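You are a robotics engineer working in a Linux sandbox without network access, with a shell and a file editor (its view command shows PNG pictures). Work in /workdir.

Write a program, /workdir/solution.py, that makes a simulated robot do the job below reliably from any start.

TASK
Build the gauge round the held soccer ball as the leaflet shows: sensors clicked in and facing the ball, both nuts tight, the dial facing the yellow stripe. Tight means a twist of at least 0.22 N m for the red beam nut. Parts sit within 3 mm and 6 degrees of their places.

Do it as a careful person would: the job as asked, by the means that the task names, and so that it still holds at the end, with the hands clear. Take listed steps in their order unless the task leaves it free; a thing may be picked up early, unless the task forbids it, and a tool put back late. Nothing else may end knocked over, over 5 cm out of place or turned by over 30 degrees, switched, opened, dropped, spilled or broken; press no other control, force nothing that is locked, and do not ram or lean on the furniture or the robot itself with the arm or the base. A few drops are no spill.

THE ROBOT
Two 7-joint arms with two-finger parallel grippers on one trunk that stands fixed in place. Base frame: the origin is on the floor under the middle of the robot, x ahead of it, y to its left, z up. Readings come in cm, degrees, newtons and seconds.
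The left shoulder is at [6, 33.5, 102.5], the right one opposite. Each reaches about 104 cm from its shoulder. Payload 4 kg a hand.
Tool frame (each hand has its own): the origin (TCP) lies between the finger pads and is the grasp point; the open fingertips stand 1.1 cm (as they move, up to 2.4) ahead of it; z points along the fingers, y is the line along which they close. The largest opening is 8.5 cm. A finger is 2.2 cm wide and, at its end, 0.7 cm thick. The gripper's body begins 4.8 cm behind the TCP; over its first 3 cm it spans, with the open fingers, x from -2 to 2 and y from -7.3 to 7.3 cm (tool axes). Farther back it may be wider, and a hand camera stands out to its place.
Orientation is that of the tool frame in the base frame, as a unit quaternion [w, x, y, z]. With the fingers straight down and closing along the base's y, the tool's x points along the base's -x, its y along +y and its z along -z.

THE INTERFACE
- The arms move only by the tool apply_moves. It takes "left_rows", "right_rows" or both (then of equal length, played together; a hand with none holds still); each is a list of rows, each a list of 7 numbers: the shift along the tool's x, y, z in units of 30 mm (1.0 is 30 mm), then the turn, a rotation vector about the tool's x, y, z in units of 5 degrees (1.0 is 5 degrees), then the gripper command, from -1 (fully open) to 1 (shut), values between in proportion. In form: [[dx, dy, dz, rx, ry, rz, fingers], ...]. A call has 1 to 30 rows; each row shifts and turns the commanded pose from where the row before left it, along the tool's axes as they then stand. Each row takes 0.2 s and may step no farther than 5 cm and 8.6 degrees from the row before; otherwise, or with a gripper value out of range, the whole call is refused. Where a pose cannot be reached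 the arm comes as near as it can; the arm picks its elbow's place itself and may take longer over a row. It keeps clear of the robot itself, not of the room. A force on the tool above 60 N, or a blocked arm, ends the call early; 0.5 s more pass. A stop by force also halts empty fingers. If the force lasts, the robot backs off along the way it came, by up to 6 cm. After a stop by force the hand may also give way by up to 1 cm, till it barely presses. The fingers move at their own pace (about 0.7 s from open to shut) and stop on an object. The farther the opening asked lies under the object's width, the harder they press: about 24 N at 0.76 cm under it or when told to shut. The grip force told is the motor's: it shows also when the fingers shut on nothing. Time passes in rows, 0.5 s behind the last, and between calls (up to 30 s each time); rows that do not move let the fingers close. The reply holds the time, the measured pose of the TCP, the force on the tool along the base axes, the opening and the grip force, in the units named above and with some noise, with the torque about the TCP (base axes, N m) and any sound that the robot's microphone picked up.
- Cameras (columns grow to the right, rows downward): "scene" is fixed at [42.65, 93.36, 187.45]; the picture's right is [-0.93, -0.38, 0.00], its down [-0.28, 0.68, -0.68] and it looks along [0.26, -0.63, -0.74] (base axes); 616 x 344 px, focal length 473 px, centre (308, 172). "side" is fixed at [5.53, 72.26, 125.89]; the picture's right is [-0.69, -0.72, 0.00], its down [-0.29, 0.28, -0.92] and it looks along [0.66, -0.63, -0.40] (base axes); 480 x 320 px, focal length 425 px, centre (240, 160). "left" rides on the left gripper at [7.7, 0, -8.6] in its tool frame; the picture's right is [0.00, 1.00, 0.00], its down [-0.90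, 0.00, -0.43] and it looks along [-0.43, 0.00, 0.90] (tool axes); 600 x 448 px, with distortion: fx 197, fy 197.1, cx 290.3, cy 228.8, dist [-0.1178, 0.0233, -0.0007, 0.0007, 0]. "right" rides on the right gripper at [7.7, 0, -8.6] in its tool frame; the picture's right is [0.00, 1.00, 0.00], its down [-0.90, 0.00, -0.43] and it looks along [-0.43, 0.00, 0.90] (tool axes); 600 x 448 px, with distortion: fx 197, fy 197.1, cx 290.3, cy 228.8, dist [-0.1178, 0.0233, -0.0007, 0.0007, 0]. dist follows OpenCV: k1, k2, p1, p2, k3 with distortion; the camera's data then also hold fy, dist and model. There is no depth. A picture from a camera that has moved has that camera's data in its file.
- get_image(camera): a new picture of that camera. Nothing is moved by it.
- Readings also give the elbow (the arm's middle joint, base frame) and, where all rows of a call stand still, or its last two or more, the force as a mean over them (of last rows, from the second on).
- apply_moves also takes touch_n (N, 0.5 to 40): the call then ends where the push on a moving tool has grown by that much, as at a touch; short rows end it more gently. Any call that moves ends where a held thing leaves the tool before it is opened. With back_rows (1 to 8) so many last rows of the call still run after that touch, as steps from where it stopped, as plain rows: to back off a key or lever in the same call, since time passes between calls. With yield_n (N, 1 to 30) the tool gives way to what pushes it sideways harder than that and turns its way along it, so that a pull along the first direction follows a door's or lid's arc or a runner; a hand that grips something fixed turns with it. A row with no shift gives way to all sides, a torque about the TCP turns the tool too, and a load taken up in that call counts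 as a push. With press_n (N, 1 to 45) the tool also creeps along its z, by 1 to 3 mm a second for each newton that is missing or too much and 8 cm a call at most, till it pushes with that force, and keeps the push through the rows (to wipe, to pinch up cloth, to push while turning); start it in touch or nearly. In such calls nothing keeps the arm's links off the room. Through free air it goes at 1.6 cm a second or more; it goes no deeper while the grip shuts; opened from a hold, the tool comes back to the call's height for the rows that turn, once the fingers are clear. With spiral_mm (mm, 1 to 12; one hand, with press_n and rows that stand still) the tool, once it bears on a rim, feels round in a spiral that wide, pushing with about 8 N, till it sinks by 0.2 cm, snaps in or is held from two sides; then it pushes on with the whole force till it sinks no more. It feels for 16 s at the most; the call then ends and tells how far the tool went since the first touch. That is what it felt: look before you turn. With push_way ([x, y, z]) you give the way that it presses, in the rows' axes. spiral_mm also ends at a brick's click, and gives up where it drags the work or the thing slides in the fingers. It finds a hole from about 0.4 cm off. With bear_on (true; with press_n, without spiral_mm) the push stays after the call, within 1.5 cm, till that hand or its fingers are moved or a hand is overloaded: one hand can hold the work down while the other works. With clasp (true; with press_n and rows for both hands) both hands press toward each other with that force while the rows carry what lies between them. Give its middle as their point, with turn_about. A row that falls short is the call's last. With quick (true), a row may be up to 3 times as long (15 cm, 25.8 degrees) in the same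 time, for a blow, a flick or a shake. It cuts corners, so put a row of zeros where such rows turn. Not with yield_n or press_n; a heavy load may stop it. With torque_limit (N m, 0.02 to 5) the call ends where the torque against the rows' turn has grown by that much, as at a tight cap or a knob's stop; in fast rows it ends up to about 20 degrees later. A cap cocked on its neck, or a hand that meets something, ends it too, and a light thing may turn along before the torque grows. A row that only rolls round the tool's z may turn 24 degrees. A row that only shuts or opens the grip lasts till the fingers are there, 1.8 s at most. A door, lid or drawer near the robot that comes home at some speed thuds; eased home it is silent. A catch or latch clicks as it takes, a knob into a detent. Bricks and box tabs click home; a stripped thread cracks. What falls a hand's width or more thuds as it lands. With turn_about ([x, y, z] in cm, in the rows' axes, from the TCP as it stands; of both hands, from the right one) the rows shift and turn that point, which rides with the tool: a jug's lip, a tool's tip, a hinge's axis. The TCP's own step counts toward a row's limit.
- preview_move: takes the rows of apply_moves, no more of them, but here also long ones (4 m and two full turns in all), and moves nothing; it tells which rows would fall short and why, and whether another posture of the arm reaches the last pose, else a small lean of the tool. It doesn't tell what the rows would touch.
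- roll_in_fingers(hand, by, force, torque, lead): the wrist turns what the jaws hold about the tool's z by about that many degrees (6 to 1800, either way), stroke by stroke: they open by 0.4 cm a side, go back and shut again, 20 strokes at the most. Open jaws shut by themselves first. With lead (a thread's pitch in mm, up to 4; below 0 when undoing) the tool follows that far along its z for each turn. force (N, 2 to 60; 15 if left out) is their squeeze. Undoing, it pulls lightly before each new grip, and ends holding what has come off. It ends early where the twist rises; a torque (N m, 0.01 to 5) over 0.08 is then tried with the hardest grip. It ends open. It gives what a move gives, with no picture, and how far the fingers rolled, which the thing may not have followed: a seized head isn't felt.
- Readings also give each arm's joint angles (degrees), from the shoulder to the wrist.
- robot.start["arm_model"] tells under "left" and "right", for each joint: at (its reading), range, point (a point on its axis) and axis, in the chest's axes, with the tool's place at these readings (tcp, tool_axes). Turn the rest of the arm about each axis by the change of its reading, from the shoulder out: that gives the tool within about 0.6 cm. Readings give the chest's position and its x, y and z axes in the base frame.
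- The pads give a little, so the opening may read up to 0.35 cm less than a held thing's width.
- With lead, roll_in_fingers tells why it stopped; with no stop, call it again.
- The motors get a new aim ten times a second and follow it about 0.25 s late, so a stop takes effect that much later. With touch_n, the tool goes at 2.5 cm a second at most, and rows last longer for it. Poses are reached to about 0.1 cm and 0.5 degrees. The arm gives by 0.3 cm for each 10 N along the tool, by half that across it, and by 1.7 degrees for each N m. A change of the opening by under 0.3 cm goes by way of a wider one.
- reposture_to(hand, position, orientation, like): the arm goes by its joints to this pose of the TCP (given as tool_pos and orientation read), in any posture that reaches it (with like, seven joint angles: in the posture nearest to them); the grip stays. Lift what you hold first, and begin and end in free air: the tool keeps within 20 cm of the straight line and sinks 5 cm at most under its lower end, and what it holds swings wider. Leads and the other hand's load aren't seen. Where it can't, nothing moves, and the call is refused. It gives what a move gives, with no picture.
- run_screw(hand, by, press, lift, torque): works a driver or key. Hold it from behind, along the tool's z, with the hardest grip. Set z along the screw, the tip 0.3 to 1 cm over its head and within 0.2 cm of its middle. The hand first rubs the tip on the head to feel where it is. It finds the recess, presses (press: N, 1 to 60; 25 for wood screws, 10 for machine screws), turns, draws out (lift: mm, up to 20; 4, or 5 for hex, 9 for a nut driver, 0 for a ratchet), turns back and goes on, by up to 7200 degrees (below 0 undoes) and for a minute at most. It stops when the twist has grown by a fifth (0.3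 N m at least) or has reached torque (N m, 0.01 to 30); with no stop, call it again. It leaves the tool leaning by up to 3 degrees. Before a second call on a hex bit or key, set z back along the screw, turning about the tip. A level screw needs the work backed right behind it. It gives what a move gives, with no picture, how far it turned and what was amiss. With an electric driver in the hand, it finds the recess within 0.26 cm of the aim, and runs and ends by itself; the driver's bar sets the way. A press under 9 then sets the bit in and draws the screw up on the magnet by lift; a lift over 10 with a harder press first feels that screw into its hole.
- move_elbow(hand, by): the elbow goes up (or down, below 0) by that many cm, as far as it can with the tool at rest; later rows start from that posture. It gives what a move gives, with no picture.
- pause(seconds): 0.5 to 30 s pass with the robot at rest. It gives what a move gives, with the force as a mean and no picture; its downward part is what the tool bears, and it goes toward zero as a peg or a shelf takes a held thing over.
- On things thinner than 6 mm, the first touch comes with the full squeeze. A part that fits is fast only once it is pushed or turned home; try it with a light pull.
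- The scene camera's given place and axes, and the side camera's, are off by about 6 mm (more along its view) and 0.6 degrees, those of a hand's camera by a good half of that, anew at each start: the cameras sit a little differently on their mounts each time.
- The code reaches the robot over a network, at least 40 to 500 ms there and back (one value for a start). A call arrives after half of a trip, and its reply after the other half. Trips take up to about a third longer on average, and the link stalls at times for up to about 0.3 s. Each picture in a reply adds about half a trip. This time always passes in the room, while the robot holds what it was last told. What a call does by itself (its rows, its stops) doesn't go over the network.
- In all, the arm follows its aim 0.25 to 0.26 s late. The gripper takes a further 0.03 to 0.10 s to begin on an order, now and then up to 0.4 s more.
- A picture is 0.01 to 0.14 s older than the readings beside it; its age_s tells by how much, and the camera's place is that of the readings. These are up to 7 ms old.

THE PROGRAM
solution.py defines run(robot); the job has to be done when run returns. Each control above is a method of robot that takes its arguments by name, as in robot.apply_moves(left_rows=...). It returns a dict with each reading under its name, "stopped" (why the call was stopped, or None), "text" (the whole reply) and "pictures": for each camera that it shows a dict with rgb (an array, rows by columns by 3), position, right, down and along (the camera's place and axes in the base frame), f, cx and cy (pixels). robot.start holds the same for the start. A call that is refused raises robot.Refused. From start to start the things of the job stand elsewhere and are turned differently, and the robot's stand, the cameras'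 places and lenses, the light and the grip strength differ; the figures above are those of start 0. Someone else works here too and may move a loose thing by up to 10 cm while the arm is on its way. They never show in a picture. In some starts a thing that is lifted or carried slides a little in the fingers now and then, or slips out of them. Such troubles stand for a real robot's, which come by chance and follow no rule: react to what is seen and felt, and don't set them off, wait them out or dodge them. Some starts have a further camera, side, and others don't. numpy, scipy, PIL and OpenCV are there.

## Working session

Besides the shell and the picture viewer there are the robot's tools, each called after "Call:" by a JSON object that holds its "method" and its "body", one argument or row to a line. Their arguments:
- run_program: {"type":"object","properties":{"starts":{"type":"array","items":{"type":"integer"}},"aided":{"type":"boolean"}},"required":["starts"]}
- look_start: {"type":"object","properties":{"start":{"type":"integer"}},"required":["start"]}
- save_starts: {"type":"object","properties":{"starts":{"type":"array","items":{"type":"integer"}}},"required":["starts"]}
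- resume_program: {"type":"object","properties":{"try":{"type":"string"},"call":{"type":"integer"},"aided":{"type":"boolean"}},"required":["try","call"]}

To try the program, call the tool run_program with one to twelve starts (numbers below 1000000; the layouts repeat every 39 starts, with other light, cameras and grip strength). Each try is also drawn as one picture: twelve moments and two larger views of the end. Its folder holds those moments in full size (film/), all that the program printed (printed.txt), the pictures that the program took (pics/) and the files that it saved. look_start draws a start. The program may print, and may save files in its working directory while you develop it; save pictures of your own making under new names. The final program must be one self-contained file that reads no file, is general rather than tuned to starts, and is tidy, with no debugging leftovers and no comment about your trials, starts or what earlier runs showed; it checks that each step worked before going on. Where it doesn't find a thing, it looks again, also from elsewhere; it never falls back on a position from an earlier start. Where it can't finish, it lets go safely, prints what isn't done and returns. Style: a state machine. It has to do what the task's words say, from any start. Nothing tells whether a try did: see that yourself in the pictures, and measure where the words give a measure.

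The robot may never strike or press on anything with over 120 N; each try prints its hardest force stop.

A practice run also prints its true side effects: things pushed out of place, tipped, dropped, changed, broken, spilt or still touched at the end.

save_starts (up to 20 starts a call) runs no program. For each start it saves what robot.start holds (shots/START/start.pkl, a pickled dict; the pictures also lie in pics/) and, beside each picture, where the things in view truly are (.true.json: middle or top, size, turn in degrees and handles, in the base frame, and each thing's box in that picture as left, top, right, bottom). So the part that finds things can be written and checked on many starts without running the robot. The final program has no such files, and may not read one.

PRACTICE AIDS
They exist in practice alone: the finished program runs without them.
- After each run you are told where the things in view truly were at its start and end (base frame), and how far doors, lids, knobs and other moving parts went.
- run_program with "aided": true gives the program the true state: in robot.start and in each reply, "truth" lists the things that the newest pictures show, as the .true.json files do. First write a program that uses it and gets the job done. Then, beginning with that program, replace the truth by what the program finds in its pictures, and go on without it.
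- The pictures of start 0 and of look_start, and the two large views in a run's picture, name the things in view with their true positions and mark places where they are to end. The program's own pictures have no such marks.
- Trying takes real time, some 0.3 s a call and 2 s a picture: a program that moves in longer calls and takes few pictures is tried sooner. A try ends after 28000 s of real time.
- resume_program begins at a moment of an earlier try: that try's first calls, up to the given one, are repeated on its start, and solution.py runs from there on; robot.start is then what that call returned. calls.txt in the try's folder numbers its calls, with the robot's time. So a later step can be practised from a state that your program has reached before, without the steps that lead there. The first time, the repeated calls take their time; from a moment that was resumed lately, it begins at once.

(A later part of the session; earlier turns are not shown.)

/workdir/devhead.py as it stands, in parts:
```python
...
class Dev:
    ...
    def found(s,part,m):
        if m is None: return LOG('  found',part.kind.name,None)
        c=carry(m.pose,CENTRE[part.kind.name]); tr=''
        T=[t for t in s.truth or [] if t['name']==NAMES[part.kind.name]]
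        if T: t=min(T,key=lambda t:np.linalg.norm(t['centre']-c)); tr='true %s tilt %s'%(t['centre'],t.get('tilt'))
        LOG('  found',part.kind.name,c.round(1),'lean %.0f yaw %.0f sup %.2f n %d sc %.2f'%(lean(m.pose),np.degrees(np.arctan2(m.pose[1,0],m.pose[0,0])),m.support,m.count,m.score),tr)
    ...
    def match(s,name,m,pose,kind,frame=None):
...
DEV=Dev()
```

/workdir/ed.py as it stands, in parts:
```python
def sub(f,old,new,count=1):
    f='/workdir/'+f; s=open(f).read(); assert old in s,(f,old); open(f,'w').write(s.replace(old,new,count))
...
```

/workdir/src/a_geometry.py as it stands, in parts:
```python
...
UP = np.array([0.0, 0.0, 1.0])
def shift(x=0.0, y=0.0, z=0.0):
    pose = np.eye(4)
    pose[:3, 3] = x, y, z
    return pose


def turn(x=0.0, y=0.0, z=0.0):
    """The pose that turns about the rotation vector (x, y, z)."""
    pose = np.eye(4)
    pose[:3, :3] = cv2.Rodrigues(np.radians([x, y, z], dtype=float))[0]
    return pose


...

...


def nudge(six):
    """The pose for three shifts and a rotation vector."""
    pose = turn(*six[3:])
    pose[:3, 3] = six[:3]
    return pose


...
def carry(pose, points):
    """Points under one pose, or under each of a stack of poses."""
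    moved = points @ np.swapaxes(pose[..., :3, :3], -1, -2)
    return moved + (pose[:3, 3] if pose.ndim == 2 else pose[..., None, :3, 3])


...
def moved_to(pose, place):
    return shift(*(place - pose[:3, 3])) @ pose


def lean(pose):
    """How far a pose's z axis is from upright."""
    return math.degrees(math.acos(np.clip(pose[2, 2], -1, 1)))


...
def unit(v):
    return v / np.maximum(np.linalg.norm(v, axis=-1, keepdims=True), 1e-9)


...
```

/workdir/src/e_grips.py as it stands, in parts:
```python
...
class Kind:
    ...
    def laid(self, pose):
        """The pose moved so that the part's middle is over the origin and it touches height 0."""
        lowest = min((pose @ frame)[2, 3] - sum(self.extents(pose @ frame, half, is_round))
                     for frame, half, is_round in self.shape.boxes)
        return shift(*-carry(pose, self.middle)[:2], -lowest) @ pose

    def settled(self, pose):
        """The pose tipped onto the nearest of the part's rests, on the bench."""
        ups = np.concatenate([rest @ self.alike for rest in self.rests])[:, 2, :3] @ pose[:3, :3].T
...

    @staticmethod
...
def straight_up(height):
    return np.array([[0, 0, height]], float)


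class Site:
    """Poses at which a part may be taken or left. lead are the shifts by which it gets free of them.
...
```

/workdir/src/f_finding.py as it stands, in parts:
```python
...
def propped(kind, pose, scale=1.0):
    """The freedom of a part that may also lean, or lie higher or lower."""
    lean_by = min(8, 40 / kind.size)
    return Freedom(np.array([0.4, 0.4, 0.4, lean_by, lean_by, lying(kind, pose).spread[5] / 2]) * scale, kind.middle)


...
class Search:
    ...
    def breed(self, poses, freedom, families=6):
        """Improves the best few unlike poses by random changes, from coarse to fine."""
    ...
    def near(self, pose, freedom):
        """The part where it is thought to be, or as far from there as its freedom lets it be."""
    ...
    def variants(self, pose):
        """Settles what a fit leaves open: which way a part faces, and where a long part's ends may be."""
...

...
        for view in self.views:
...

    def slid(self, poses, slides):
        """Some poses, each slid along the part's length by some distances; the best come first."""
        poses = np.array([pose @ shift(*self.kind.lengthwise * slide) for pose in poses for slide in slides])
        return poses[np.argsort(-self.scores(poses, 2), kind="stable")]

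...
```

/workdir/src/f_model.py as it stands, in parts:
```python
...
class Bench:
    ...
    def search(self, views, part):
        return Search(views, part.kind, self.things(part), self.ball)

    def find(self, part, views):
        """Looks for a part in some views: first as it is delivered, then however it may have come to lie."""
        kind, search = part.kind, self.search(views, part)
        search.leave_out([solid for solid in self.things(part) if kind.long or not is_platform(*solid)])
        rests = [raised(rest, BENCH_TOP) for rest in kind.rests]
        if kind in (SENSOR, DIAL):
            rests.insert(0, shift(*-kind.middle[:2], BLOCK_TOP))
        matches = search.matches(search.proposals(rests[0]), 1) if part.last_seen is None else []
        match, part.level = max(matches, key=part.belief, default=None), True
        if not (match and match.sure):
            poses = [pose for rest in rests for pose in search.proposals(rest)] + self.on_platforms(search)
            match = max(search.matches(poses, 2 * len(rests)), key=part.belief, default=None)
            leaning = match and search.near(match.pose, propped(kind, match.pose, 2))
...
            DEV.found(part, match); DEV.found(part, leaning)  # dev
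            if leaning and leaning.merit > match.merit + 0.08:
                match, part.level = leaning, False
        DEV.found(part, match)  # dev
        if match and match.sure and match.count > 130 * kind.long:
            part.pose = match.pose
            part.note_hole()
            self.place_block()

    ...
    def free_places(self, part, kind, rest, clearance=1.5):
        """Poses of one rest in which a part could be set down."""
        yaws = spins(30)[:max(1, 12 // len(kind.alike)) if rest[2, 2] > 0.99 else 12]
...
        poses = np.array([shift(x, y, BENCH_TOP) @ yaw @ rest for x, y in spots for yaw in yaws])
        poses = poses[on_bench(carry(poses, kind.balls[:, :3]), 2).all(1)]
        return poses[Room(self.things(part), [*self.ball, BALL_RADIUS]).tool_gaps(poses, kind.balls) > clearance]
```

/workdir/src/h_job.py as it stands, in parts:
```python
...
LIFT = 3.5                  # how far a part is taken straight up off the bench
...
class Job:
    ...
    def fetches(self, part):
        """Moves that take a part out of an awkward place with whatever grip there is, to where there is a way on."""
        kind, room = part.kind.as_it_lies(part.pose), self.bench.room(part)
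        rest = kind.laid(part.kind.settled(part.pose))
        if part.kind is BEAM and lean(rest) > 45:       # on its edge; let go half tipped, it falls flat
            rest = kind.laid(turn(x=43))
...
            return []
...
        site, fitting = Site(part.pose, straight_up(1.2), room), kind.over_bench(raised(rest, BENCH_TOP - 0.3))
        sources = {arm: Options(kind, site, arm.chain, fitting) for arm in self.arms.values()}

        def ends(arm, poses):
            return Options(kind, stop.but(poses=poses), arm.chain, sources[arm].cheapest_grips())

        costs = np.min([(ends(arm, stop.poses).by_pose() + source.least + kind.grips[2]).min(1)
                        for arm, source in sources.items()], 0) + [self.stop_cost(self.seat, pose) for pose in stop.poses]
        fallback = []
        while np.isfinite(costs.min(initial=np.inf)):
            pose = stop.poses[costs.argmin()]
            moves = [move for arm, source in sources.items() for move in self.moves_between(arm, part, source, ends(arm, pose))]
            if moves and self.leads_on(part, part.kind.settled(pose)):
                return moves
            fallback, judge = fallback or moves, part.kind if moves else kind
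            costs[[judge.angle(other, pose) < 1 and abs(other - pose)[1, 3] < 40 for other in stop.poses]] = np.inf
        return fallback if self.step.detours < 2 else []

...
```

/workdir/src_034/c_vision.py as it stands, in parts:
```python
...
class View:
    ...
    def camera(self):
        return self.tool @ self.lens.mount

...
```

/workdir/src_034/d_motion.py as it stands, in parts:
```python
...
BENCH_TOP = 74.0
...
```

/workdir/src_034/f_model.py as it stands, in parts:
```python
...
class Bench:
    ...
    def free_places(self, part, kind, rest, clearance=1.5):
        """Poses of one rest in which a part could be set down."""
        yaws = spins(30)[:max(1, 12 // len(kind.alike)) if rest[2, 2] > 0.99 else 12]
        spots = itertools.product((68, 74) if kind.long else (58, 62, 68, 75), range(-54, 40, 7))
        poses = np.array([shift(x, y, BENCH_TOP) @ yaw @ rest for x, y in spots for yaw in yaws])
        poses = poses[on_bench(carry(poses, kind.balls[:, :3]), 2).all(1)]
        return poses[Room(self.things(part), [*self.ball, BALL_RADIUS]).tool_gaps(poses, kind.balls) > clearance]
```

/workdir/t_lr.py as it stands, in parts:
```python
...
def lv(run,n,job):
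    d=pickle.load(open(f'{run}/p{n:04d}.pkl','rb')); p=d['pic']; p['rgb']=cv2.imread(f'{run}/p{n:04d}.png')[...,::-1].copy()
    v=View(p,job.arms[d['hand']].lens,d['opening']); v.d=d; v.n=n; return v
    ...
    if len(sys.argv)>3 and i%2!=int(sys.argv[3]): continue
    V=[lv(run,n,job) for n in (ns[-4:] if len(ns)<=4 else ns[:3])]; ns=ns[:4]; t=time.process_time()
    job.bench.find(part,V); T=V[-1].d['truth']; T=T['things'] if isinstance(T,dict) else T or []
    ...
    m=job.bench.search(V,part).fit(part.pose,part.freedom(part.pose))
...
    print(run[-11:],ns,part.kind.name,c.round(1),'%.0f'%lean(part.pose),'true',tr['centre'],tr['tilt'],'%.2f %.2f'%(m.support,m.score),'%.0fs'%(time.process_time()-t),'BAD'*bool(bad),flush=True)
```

```bash
cd /workdir && sed -n 236,331p src/d_motion.py; cat t_lr.py; ls runs/036_start26/film | tail -3; python3 - <<'EOF'
import cv2,glob,numpy as np
ims=[]
for s,i in((1,-1),(26,-1),(17,-3),(9,-1)):
    fs=sorted(glob.glob(f'/workdir/runs/036_start{s}/film/*')); fs=[f for f in fs if 'end' not in f.split('/')[-1]]; ims.append(cv2.resize(cv2.imread(fs[i]),(640,360)))
cv2.imwrite('/workdir/o.png',(255*(np.vstack([np.hstack(ims[:2]),np.hstack(ims[2:])])/255)**.7).astype(np.uint8))
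EOF
```

```text
        self.ends = np.array([[*start[:3, 3], 0, 0], [*goal[:3, 3], angle / self.TURN_RATE, 0]])

    def sample(self, corners, count):
        """For each set of corners: points at even steps, their tool poses and the path's length."""
        ends = np.broadcast_to(self.ends, (len(corners), 2, 5))
        corners = np.concatenate([ends[:, :1], corners, ends[:, 1:]], 1)
        legs = np.diff(corners, axis=1)
        lengths = np.linalg.norm(legs, axis=2) + 1e-6
        marks = lengths.sum(1)[:, None] * np.linspace(0, 1, count)
        done = np.clip((marks[:, :, None] - (lengths.cumsum(1) - lengths)[:, None]) / lengths[:, None], 0, 1)
        points = corners[:, :1] + done @ legs
        turns, dips = (Rotation.from_rotvec(np.outer(points[..., i], axis) * self.TURN_RATE, degrees=True).as_matrix()
                       for i, axis in ((3, self.axis), (4, [0, 1, 0])))
        tools = np.tile(np.eye(4), (len(turns), 1, 1))
        tools[:, :3, :3], tools[:, :3, 3] = dips @ self.poses[0, :3, :3] @ turns, points.reshape(-1, 5)[:, :3]
        return points, tools, lengths.sum(1)

    def shortfall(self, points, tools, balls, wanted):
        """The gaps on the way, and how far they fall under what is wanted; less is, near the ends."""
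        gaps = self.room.tool_gaps(tools, balls).reshape(points.shape[:2])
        away = np.linalg.norm(points[:, :, None] - self.ends, axis=3)
        least = (np.minimum(gaps[0, [0, -1]], wanted) - 0.15 + away * wanted / 14).min(2)
        return gaps, np.maximum(np.minimum(least, wanted) - gaps, 0)

    def costs(self, corners, balls):
        points, tools, lengths = self.sample(corners, 30)
        short = self.shortfall(points, tools, balls, ROOMY)[1]
        reach = np.linalg.norm(tools[:, :3, 3] - self.chain.hand * tools[:, :3, 2] - self.chain.shoulder, axis=1)
        longest = max(self.chain.upper + self.chain.fore - 4, reach[0], reach[29])
        shortest = 34 if self.care > CARES[-1] else 38
        short += (np.maximum(reach - longest, 0) + np.maximum(shortest - reach, 0)).reshape(short.shape) / 2
        risk = self.care * drop_risk(points, self.room.balls[0]) if self.care else 0
        return lengths * (1 + risk + 12 * short).mean(1) + 40 * short.max(1) ** 2 * (1 + 3 * bool(self.care))

    def low_corners(self, count):
        """Corners by chance, for ways that stay at the height of the lower end till they are near the higher one."""
        order = 1 if self.ends[0, 2] < self.ends[1, 2] else -1
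        low, high = self.ends[::order]
        foot = np.r_[high[:2], low[2:]] + DICE.normal(0, [5, 7, 0, 0, 0], (count, 1, 5))
        corners = low + np.array([[0.3], [0.75], [1], [1]]) * (foot - low)
        corners[:, :2] += DICE.normal([-7, 0, 0, 0, 3], [7, 3, 0, 0, 4], (count, 1, 5))
        corners[..., 2] += DICE.exponential(3, (count, 1))
        corners[:, 3, 2] = high[2]
        corners[..., 3] += np.sort(DICE.random((count, 4)) ** DICE.choice([0.3, 1, 3], (count, 1))) * (high - low)[3]
        return corners[:, ::order]

    def improved(self, corners, rounds, count=90):
        """Corners improved by random changes, from coarse to fine, and their costs; the best come first."""
        balls, free = fewer(self.balls), np.array([1, 1, 1, 1, self.care > CARES[-1]])
        for size in np.geomspace(9, 1.5, rounds):
            costs = self.costs(corners, balls)
            best = corners[np.argsort(costs)[:10]]
            shape = count, *best.shape[1:]
            steps = DICE.normal(0, size, shape) * free * (DICE.random(shape) < 0.9 / shape[1])
            corners = np.concatenate([best, best[DICE.integers(10, size=count)] + steps])
        return best, np.sort(costs)[:10]

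    def best_corners(self, count=270):
        """A few good sets of corners, the best first."""
        corners = np.linspace(*self.ends, 5)[None, 1:-1]
        if not self.care and self.costs(corners, fewer(self.balls))[0] < 1.05 * np.linalg.norm(self.ends[1] - self.ends[0]) + 1:
            return [corners]
        shares = np.sort(DICE.random((count, 3, 5)) ** DICE.choice([0.3, 1, 3], (count, 1, 5)), 1)
        chances = self.ends[0] + shares * (self.ends[1] - self.ends[0])
        chances += DICE.normal([-7, 0, 5, 0, 0], [9, 5, 9, 0, 0], (count, 1, 5)) * DICE.random((count, 3, 1)) ** 0.3
        families = [self.improved(np.concatenate([corners, chances]), 12)]
        if self.care > CARES[-1]:
            families.append(self.improved(self.low_corners(count), 18))
        return [corners[None] for best, _ in sorted(families, key=lambda family: family[1][0]) for corners in best[:4]]

    def rows(self):
        """The tool's poses row by row, slower where things are near; None if no way is clear."""
        for corners in self.best_corners():
            length = self.sample(corners, 2)[2][0]
            points, tools, _ = self.sample(corners, 3 + int(length / 0.5))
            gaps, short = self.shortfall(points, tools, self.balls, 1.0)
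            if not short.any():
                steps = np.abs(np.diff(points[0], axis=0))
                steps = np.maximum(np.linalg.norm(steps[:, :3], axis=1), steps[:, 3:].sum(1) * self.TURN_RATE / 1.6)
                clock = np.cumsum(steps / np.clip(0.8 + gaps[0, 1:], 1, 2.6 if self.care else 3.8))
                return tools[1:][np.diff(np.floor(clock), append=np.inf) > 0]
        return None


def ways(chain, room, balls, start, goal, postures, onward=(), loaded=False):
    """Clear paths that an arm can follow from some of its postures, and then through onward.

    Gives each path's rows and the strain for each posture. The turn may go either way round.
    """
    for care, long_turn in itertools.product(CARES if loaded else [0], (False, True)[:1 + (apart(start, goal)[1] > 70)]):
        way = Way(chain, room, balls, start, goal, care, long_turn)
        straight = way.sample(way.ends[None, :1], 3 + int(np.linalg.norm(way.ends[1] - way.ends[0]) / 3))[1]
        if np.isfinite(chain.trace(postures, [*straight, *onward])[1]).any() or not long_turn:
            rows = way.rows()
            if rows is not None:
                yield rows, chain.trace(postures, [*rows, *onward], room)[1]
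"""t_lr.py kinds runs-glob [parity]: re-run Bench.find on logged look_round views"""
from dbg import *
import os
S.LOG.f=open('/dev/null','w')
def lv(run,n,job):
    d=pickle.load(open(f'{run}/p{n:04d}.pkl','rb')); p=d['pic']; p['rgb']=cv2.imread(f'{run}/p{n:04d}.png')[...,::-1].copy()
    v=View(p,job.arms[d['hand']].lens,d['opening']); v.d=d; v.n=n; return v
def cases(kinds,pat):
    for run in sorted(glob.glob('/workdir/runs/'+pat)):
        pics=sorted(int(f[-8:-4]) for f in glob.glob(run+'/p????.pkl')); seen=set()
        for f in sorted(glob.glob(run+'/st_*look_round.pkl'),key=lambda f:int(f.split('-')[-2])):
            n=int(os.path.basename(f)[3:].split('-')[0])
            if n in seen: continue
            ns=[]
            for k in pics:
                if k>n:
                    d=pickle.load(open(f'{run}/p{k:04d}.pkl','rb'))
                    if not d['tag'].endswith('look_round'): break
                    ns.append(k); tag=d['tag']
            if not ns or not any(k in tag for k in kinds): continue
            job=Upk(open(f,'rb')).load(); job.bench.__dict__.setdefault('leaflet',None); [p.__dict__.setdefault('doubted',[]) for p in job.bench.parts]
            lost=[p for p in job.bench.parts if p.pose is None and p.kind.name in kinds]
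            if lost: seen.add(n); yield run,ns,job,lost[0]
if __name__=='__main__':
  for i,(run,ns,job,part) in enumerate(cases(sys.argv[1].split(','),sys.argv[2])):
    if len(sys.argv)>3 and i%2!=int(sys.argv[3]): continue
    if len(ns)>8: continue
    V=[lv(run,n,job) for n in ns[-4:]]; t=time.process_time()
    job.bench.find(part,V); T=V[-1].d['truth']; T=T['things'] if isinstance(T,dict) else T or []
    T=[t for t in T if t['name']==NAMES[part.kind.name]]
    if part.pose is None: print(run[-11:],ns,part.kind.name,'none',[(t['centre'],t['tilt']) for t in T]); continue
    c=carry(part.pose,CENTRE[part.kind.name]); tr=min(T,key=lambda t:np.linalg.norm(t['centre']-c)) if T else dict(centre=c*0,tilt=0)
    m=job.bench.search(V,part).fit(part.pose,part.freedom(part.pose))
    bad=np.linalg.norm(c-tr['centre'])>0.7 or abs(lean(part.pose)-tr['tilt'])>12
    print(run[-11:],ns,part.kind.name,c.round(1),'%.0f'%lean(part.pose),'true',tr['centre'],tr['tilt'],'%.2f %.2f'%(m.support,m.score),'%.0fs'%(time.process_time()-t),'BAD'*bool(bad),flush=True)
09_1044s.png
10_1223s.png
11_1364s.png
```

View /workdir/o.png

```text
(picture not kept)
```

```bash
cd /workdir && cat > e1.py <<'EOF'
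from ed import *
sub('src/h_job.py','''        stop = Site(self.bench.free_places(part, kind, rest, 2.9), straight_up(LIFT), room)
''','''        places = next(filter(len, (self.bench.free_places(part, kind, rest, gap) for gap in (2.9, 1.8))), None)
        if places is None:
            return []
        stop = Site(places, straight_up(LIFT), room)
''')
sub('src/f_model.py','''        spots = itertools.product((68, 74) if kind.long else (58, 62, 68, 75), range(-54, 40, 7))
''','''        spots = itertools.product(*((68, 74), range(-54, 46, 3)) if kind.long else ((58, 62, 68, 75), range(-54, 40, 7)))
''')
sub('src/f_finding.py','''    def slid(self''','''    def aloft(self, pose):
        """Matches for a long part that leans or lies on something, from a pose on the bench that looks like it in one view."""
        kind, poses = self.kind, []
        ends = carry(pose, kind.middle + np.outer([-0.5, 0.5], kind.size * kind.lengthwise))
        rises = np.array(list(itertools.product(np.arange(0, 32, 1.5), repeat=2)))[:, :, None]
        for view in self.views:
            rays = view.camera[:3, 3] - ends
            for first, last in ends + rises * rays / rays[:, 2:]:
                tipped = swing(unit(ends[1] - ends[0]), unit(last - first)) @ pose
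                poses.append(moved_to(tipped, (first + last) / 2) @ shift(*-kind.middle))
        poses = self.slid(self.slid(poses, [0])[:60], np.arange(-12, 12.1, 1.5))
        rolls = [shift(*kind.middle) @ turn(*roll * kind.lengthwise) @ shift(*-kind.middle) for roll in range(-90, 90, 15)]
        for head in self.breed(poses, propped(kind, pose, 2), 3):
            head = self.slid(head @ rolls, [0])[0]
            yield from (self.near(variant, propped(kind, variant)) for variant in self.variants(head))

    def slid(self''')
sub('src/a_geometry.py','''def nudge(''','''def swing(way, goal):
    """The least turn that takes one unit vector to another."""
    return turn(*unit(np.cross(way, goal)) * math.degrees(math.acos(np.clip(way @ goal, -1, 1))))


def nudge(''')
sub('src/e_grips.py','''        up = ups[ups[:, 2].argmax()]
        tip = turn(*unit(np.cross(up, UP)) * math.degrees(math.acos(min(up[2], 1))))
        return shift(*carry(pose, self.middle)[:2], BENCH_TOP) @ self.laid(tip @ pose)
''','''        return shift(*carry(pose, self.middle)[:2], BENCH_TOP) @ self.laid(swing(ups[ups[:, 2].argmax()], UP) @ pose)
''')
sub('src/f_model.py','''            DEV.found(part, match); DEV.found(part, leaning)  # dev
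''','''            if leaning and kind.long and match.merit < 0.65:
                leaning = max([leaning, *search.aloft(match.pose)], key=lambda match: match.merit)
            DEV.found(part, match); DEV.found(part, leaning)  # dev
''')
sub('t_lr.py',"    if len(ns)>8: continue\n    V=[lv(run,n,job) for n in ns[-4:]]","    V=[lv(run,n,job) for n in (ns[-4:] if len(ns)<=4 else ns[:3])]; ns=ns[:4]")
sub('t_lr.py',"bad=np.linalg.norm(c-tr['centre'])>0.7 or abs(lean(part.pose)-tr['tilt'])>12","bad=np.linalg.norm(c-tr['centre'])>0.9 or (abs(lean(part.pose)-tr['tilt'])>12 and tr['tilt']<170)")
EOF
python3 e1.py; python3 build.py dev; export OPENBLAS_NUM_THREADS=1; cd /tmp/w_start0; (timeout 170 python3 /workdir/t_lr.py post,beam '036_start26' > a.txt 2>&1 & (timeout 170 python3 /workdir/t_122c.py 2>&1 | grep -v leaflet > b.txt;  timeout 100 python3 /workdir/t_lr.py post,beam '036_start[15]' >> b.txt 2>&1) & wait); cut -c1-200 a.txt b.txt
```

```text
036_start26 [66, 69] post [ 60.1 -30.5  79.7] 90 true [61.7, -31.0, 76.0] 90 0.68 0.48 5s BAD
036_start26 [98, 101] post [ 65.4 -34.   76.7] 90 true [61.7, -31.0, 76.0] 90 0.68 0.42 5s BAD
036_start26 [117, 121] post [ 60.5 -30.2  76.7] 90 true [61.8, -31.0, 76.0] 90 0.78 0.53 7s BAD
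036_start26 [133, 136] post [ 61.4 -30.9  76.7] 90 true [61.8, -31.0, 76.0] 90 0.81 0.57 2s 
036_start26 [155, 158] post [71.5 20.5 75.5] 90 true [71.5, 20.8, 75.5] 90 0.71 0.61 2s 
036_start26 [197, 207] post [ 61.5 -31.3  75.3] 88 true [61.6, -31.2, 75.5] 90 0.66 0.66 4s 
036_start26 [265, 268] post [ 54.8 -27.7  75.4] 90 true [54.9, -27.6, 75.5] 90 0.76 0.55 5s 
036_start26 [292, 295, 298] post [62.4 -9.9 75.5] 90 true [59.6, -0.8, 88.2] 27 0.49 0.38 6s BAD
036_start26 [308, 311, 314, 317] post none [([54.3, 5.0, 75.8], 85), ([71.8, -27.3, 90.5], 0)]
036_start26 [337, 340] post [58.6  5.4 75. ] 88 true [54.3, 5.0, 75.8] 85 0.76 0.45 5s BAD
036_start26 [393, 396, 399, 402] post none [([65.1, 7.3, 80.3], 71), ([71.8, -27.3, 90.5], 0)]
036_start26 [445, 448, 451, 454] post [65.4  7.3 80.3] 72 true [65.1, 7.3, 80.3] 71 0.57 0.57 8s 
036_start26 [474, 477, 480, 483] post none [([65.1, 7.3, 80.3], 71), ([71.8, -27.3, 90.5], 0)]
036_start26 [539, 550, 557, 560] post [65.2  7.  79.9] 71 true [65.1, 7.3, 80.3] 71 0.59 0.63 8s 
036_start26 [621, 624, 627, 630] post [65.2  7.  79.9] 71 true [65.1, 7.3, 80.3] 71 0.59 0.63 9s 
[630, 633]
  found beam [ 71.9  -9.9 103.8] lean 0 yaw 90 sup 0.00 n 0 sc 0.00 
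  found beam [ 70.4 -67.3  79.7] lean 90 yaw -3 sup 0.21 n 37 sc 0.39 
  found beam [ 68.7 -67.3  79.9] lean 89 yaw 180 sup 0.31 n 51 sc 0.46 
  found beam [ 68.7 -67.3  79.9] lean 89 yaw 180 sup 0.31 n 51 sc 0.46 
[630, 633, 636, 639]
  found beam [ 71.9  -9.9 103.8] lean 0 yaw 90 sup 0.00 n 0 sc 0.00 
  found beam [ 64.4 -66.1  79. ] lean 0 yaw -8 sup 0.13 n 34 sc 0.29 
  found beam [ 77.9 -37.1 101.7] lean 51 yaw -96 sup 0.34 n 40 sc 0.48 
  found beam [ 77.9 -37.1 101.7] lean 51 yaw -96 sup 0.34 n 40 sc 0.48 
[577, 580]
  found beam [ 71.9  -9.9 103.8] lean 0 yaw 90 sup 0.31 n 198 sc 0.34 
  found beam [ 84.6 -37.2  76. ] lean 0 yaw 83 sup 0.26 n 112 sc 0.42 
  found beam [ 77.8 -18.1  94.8] lean 72 yaw -169 sup 0.47 n 146 sc 0.62 
  found beam [ 77.8 -18.1  94.8] lean 72 yaw -169 sup 0.47 n 146 sc 0.62 
[ 77.46 -18.73  94.57][ -67.9  -59.7 -115.6]
[577, 580, 583, 586]
  found beam [ 71.7 -10.2 103.5] lean 1 yaw 91 sup 0.33 n 233 sc 0.38 
  found beam [ 84.5 -37.2  76. ] lean 0 yaw 83 sup 0.26 n 113 sc 0.42 
  found beam [ 75.6 -27.6  97.1] lean 29 yaw 97 sup 0.36 n 186 sc 0.60 
  found beam [ 75.6 -27.6  97.1] lean 29 yaw 97 sup 0.36 n 186 sc 0.60 
[605, 608]
  found beam [ 71.9 -10.  103.9] lean 0 yaw 90 sup 0.33 n 108 sc 0.41 
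  found beam [ 84.8 -37.7  74.8] lean 0 yaw 83 sup 0.44 n 105 sc 0.57 
  found beam [ 83.8 -38.4  77.2] lean 29 yaw -93 sup 0.56 n 106 sc 0.63 
  found beam [ 83.8 -38.4  77.2] lean 29 yaw -93 sup 0.56 n 106 sc 0.63 
[615, 618]
  found beam [ 71.7 -10.  103.6] lean 1 yaw 89 sup 0.28 n 22 sc 0.16 
  found beam [103.4 -26.1  75.5] lean 90 yaw 88 sup 0.82 n 31 sc 0.47 
  found beam [ 99.  -15.7  79.9] lean 14 yaw 97 sup 0.81 n 30 sc 0.61 
  found beam [103.4 -26.1  75.5] lean 90 yaw 88 sup 0.82 n 31 sc 0.47 
/036_start1 [64, 67] post [68.2 15.1 75.4] 90 true [67.8, 15.3, 75.5] 90 0.66 0.63 2s 
/036_start1 [83, 86] post [70.7 25.5 75.4] 90 true [70.8, 25.6, 75.5] 90 0.95 0.60 3s 
/036_start5 [65, 68] post [56.4 -0.6 77.8] 84 true [66.5, 1.3, 77.6] 94 0.71 0.53 6s BAD
/036_start5 [85, 88, 91] post [64.5  1.7 75.5] 90 true [64.1, 1.4, 76.6] 85 0.82 0.38 2s BAD
```

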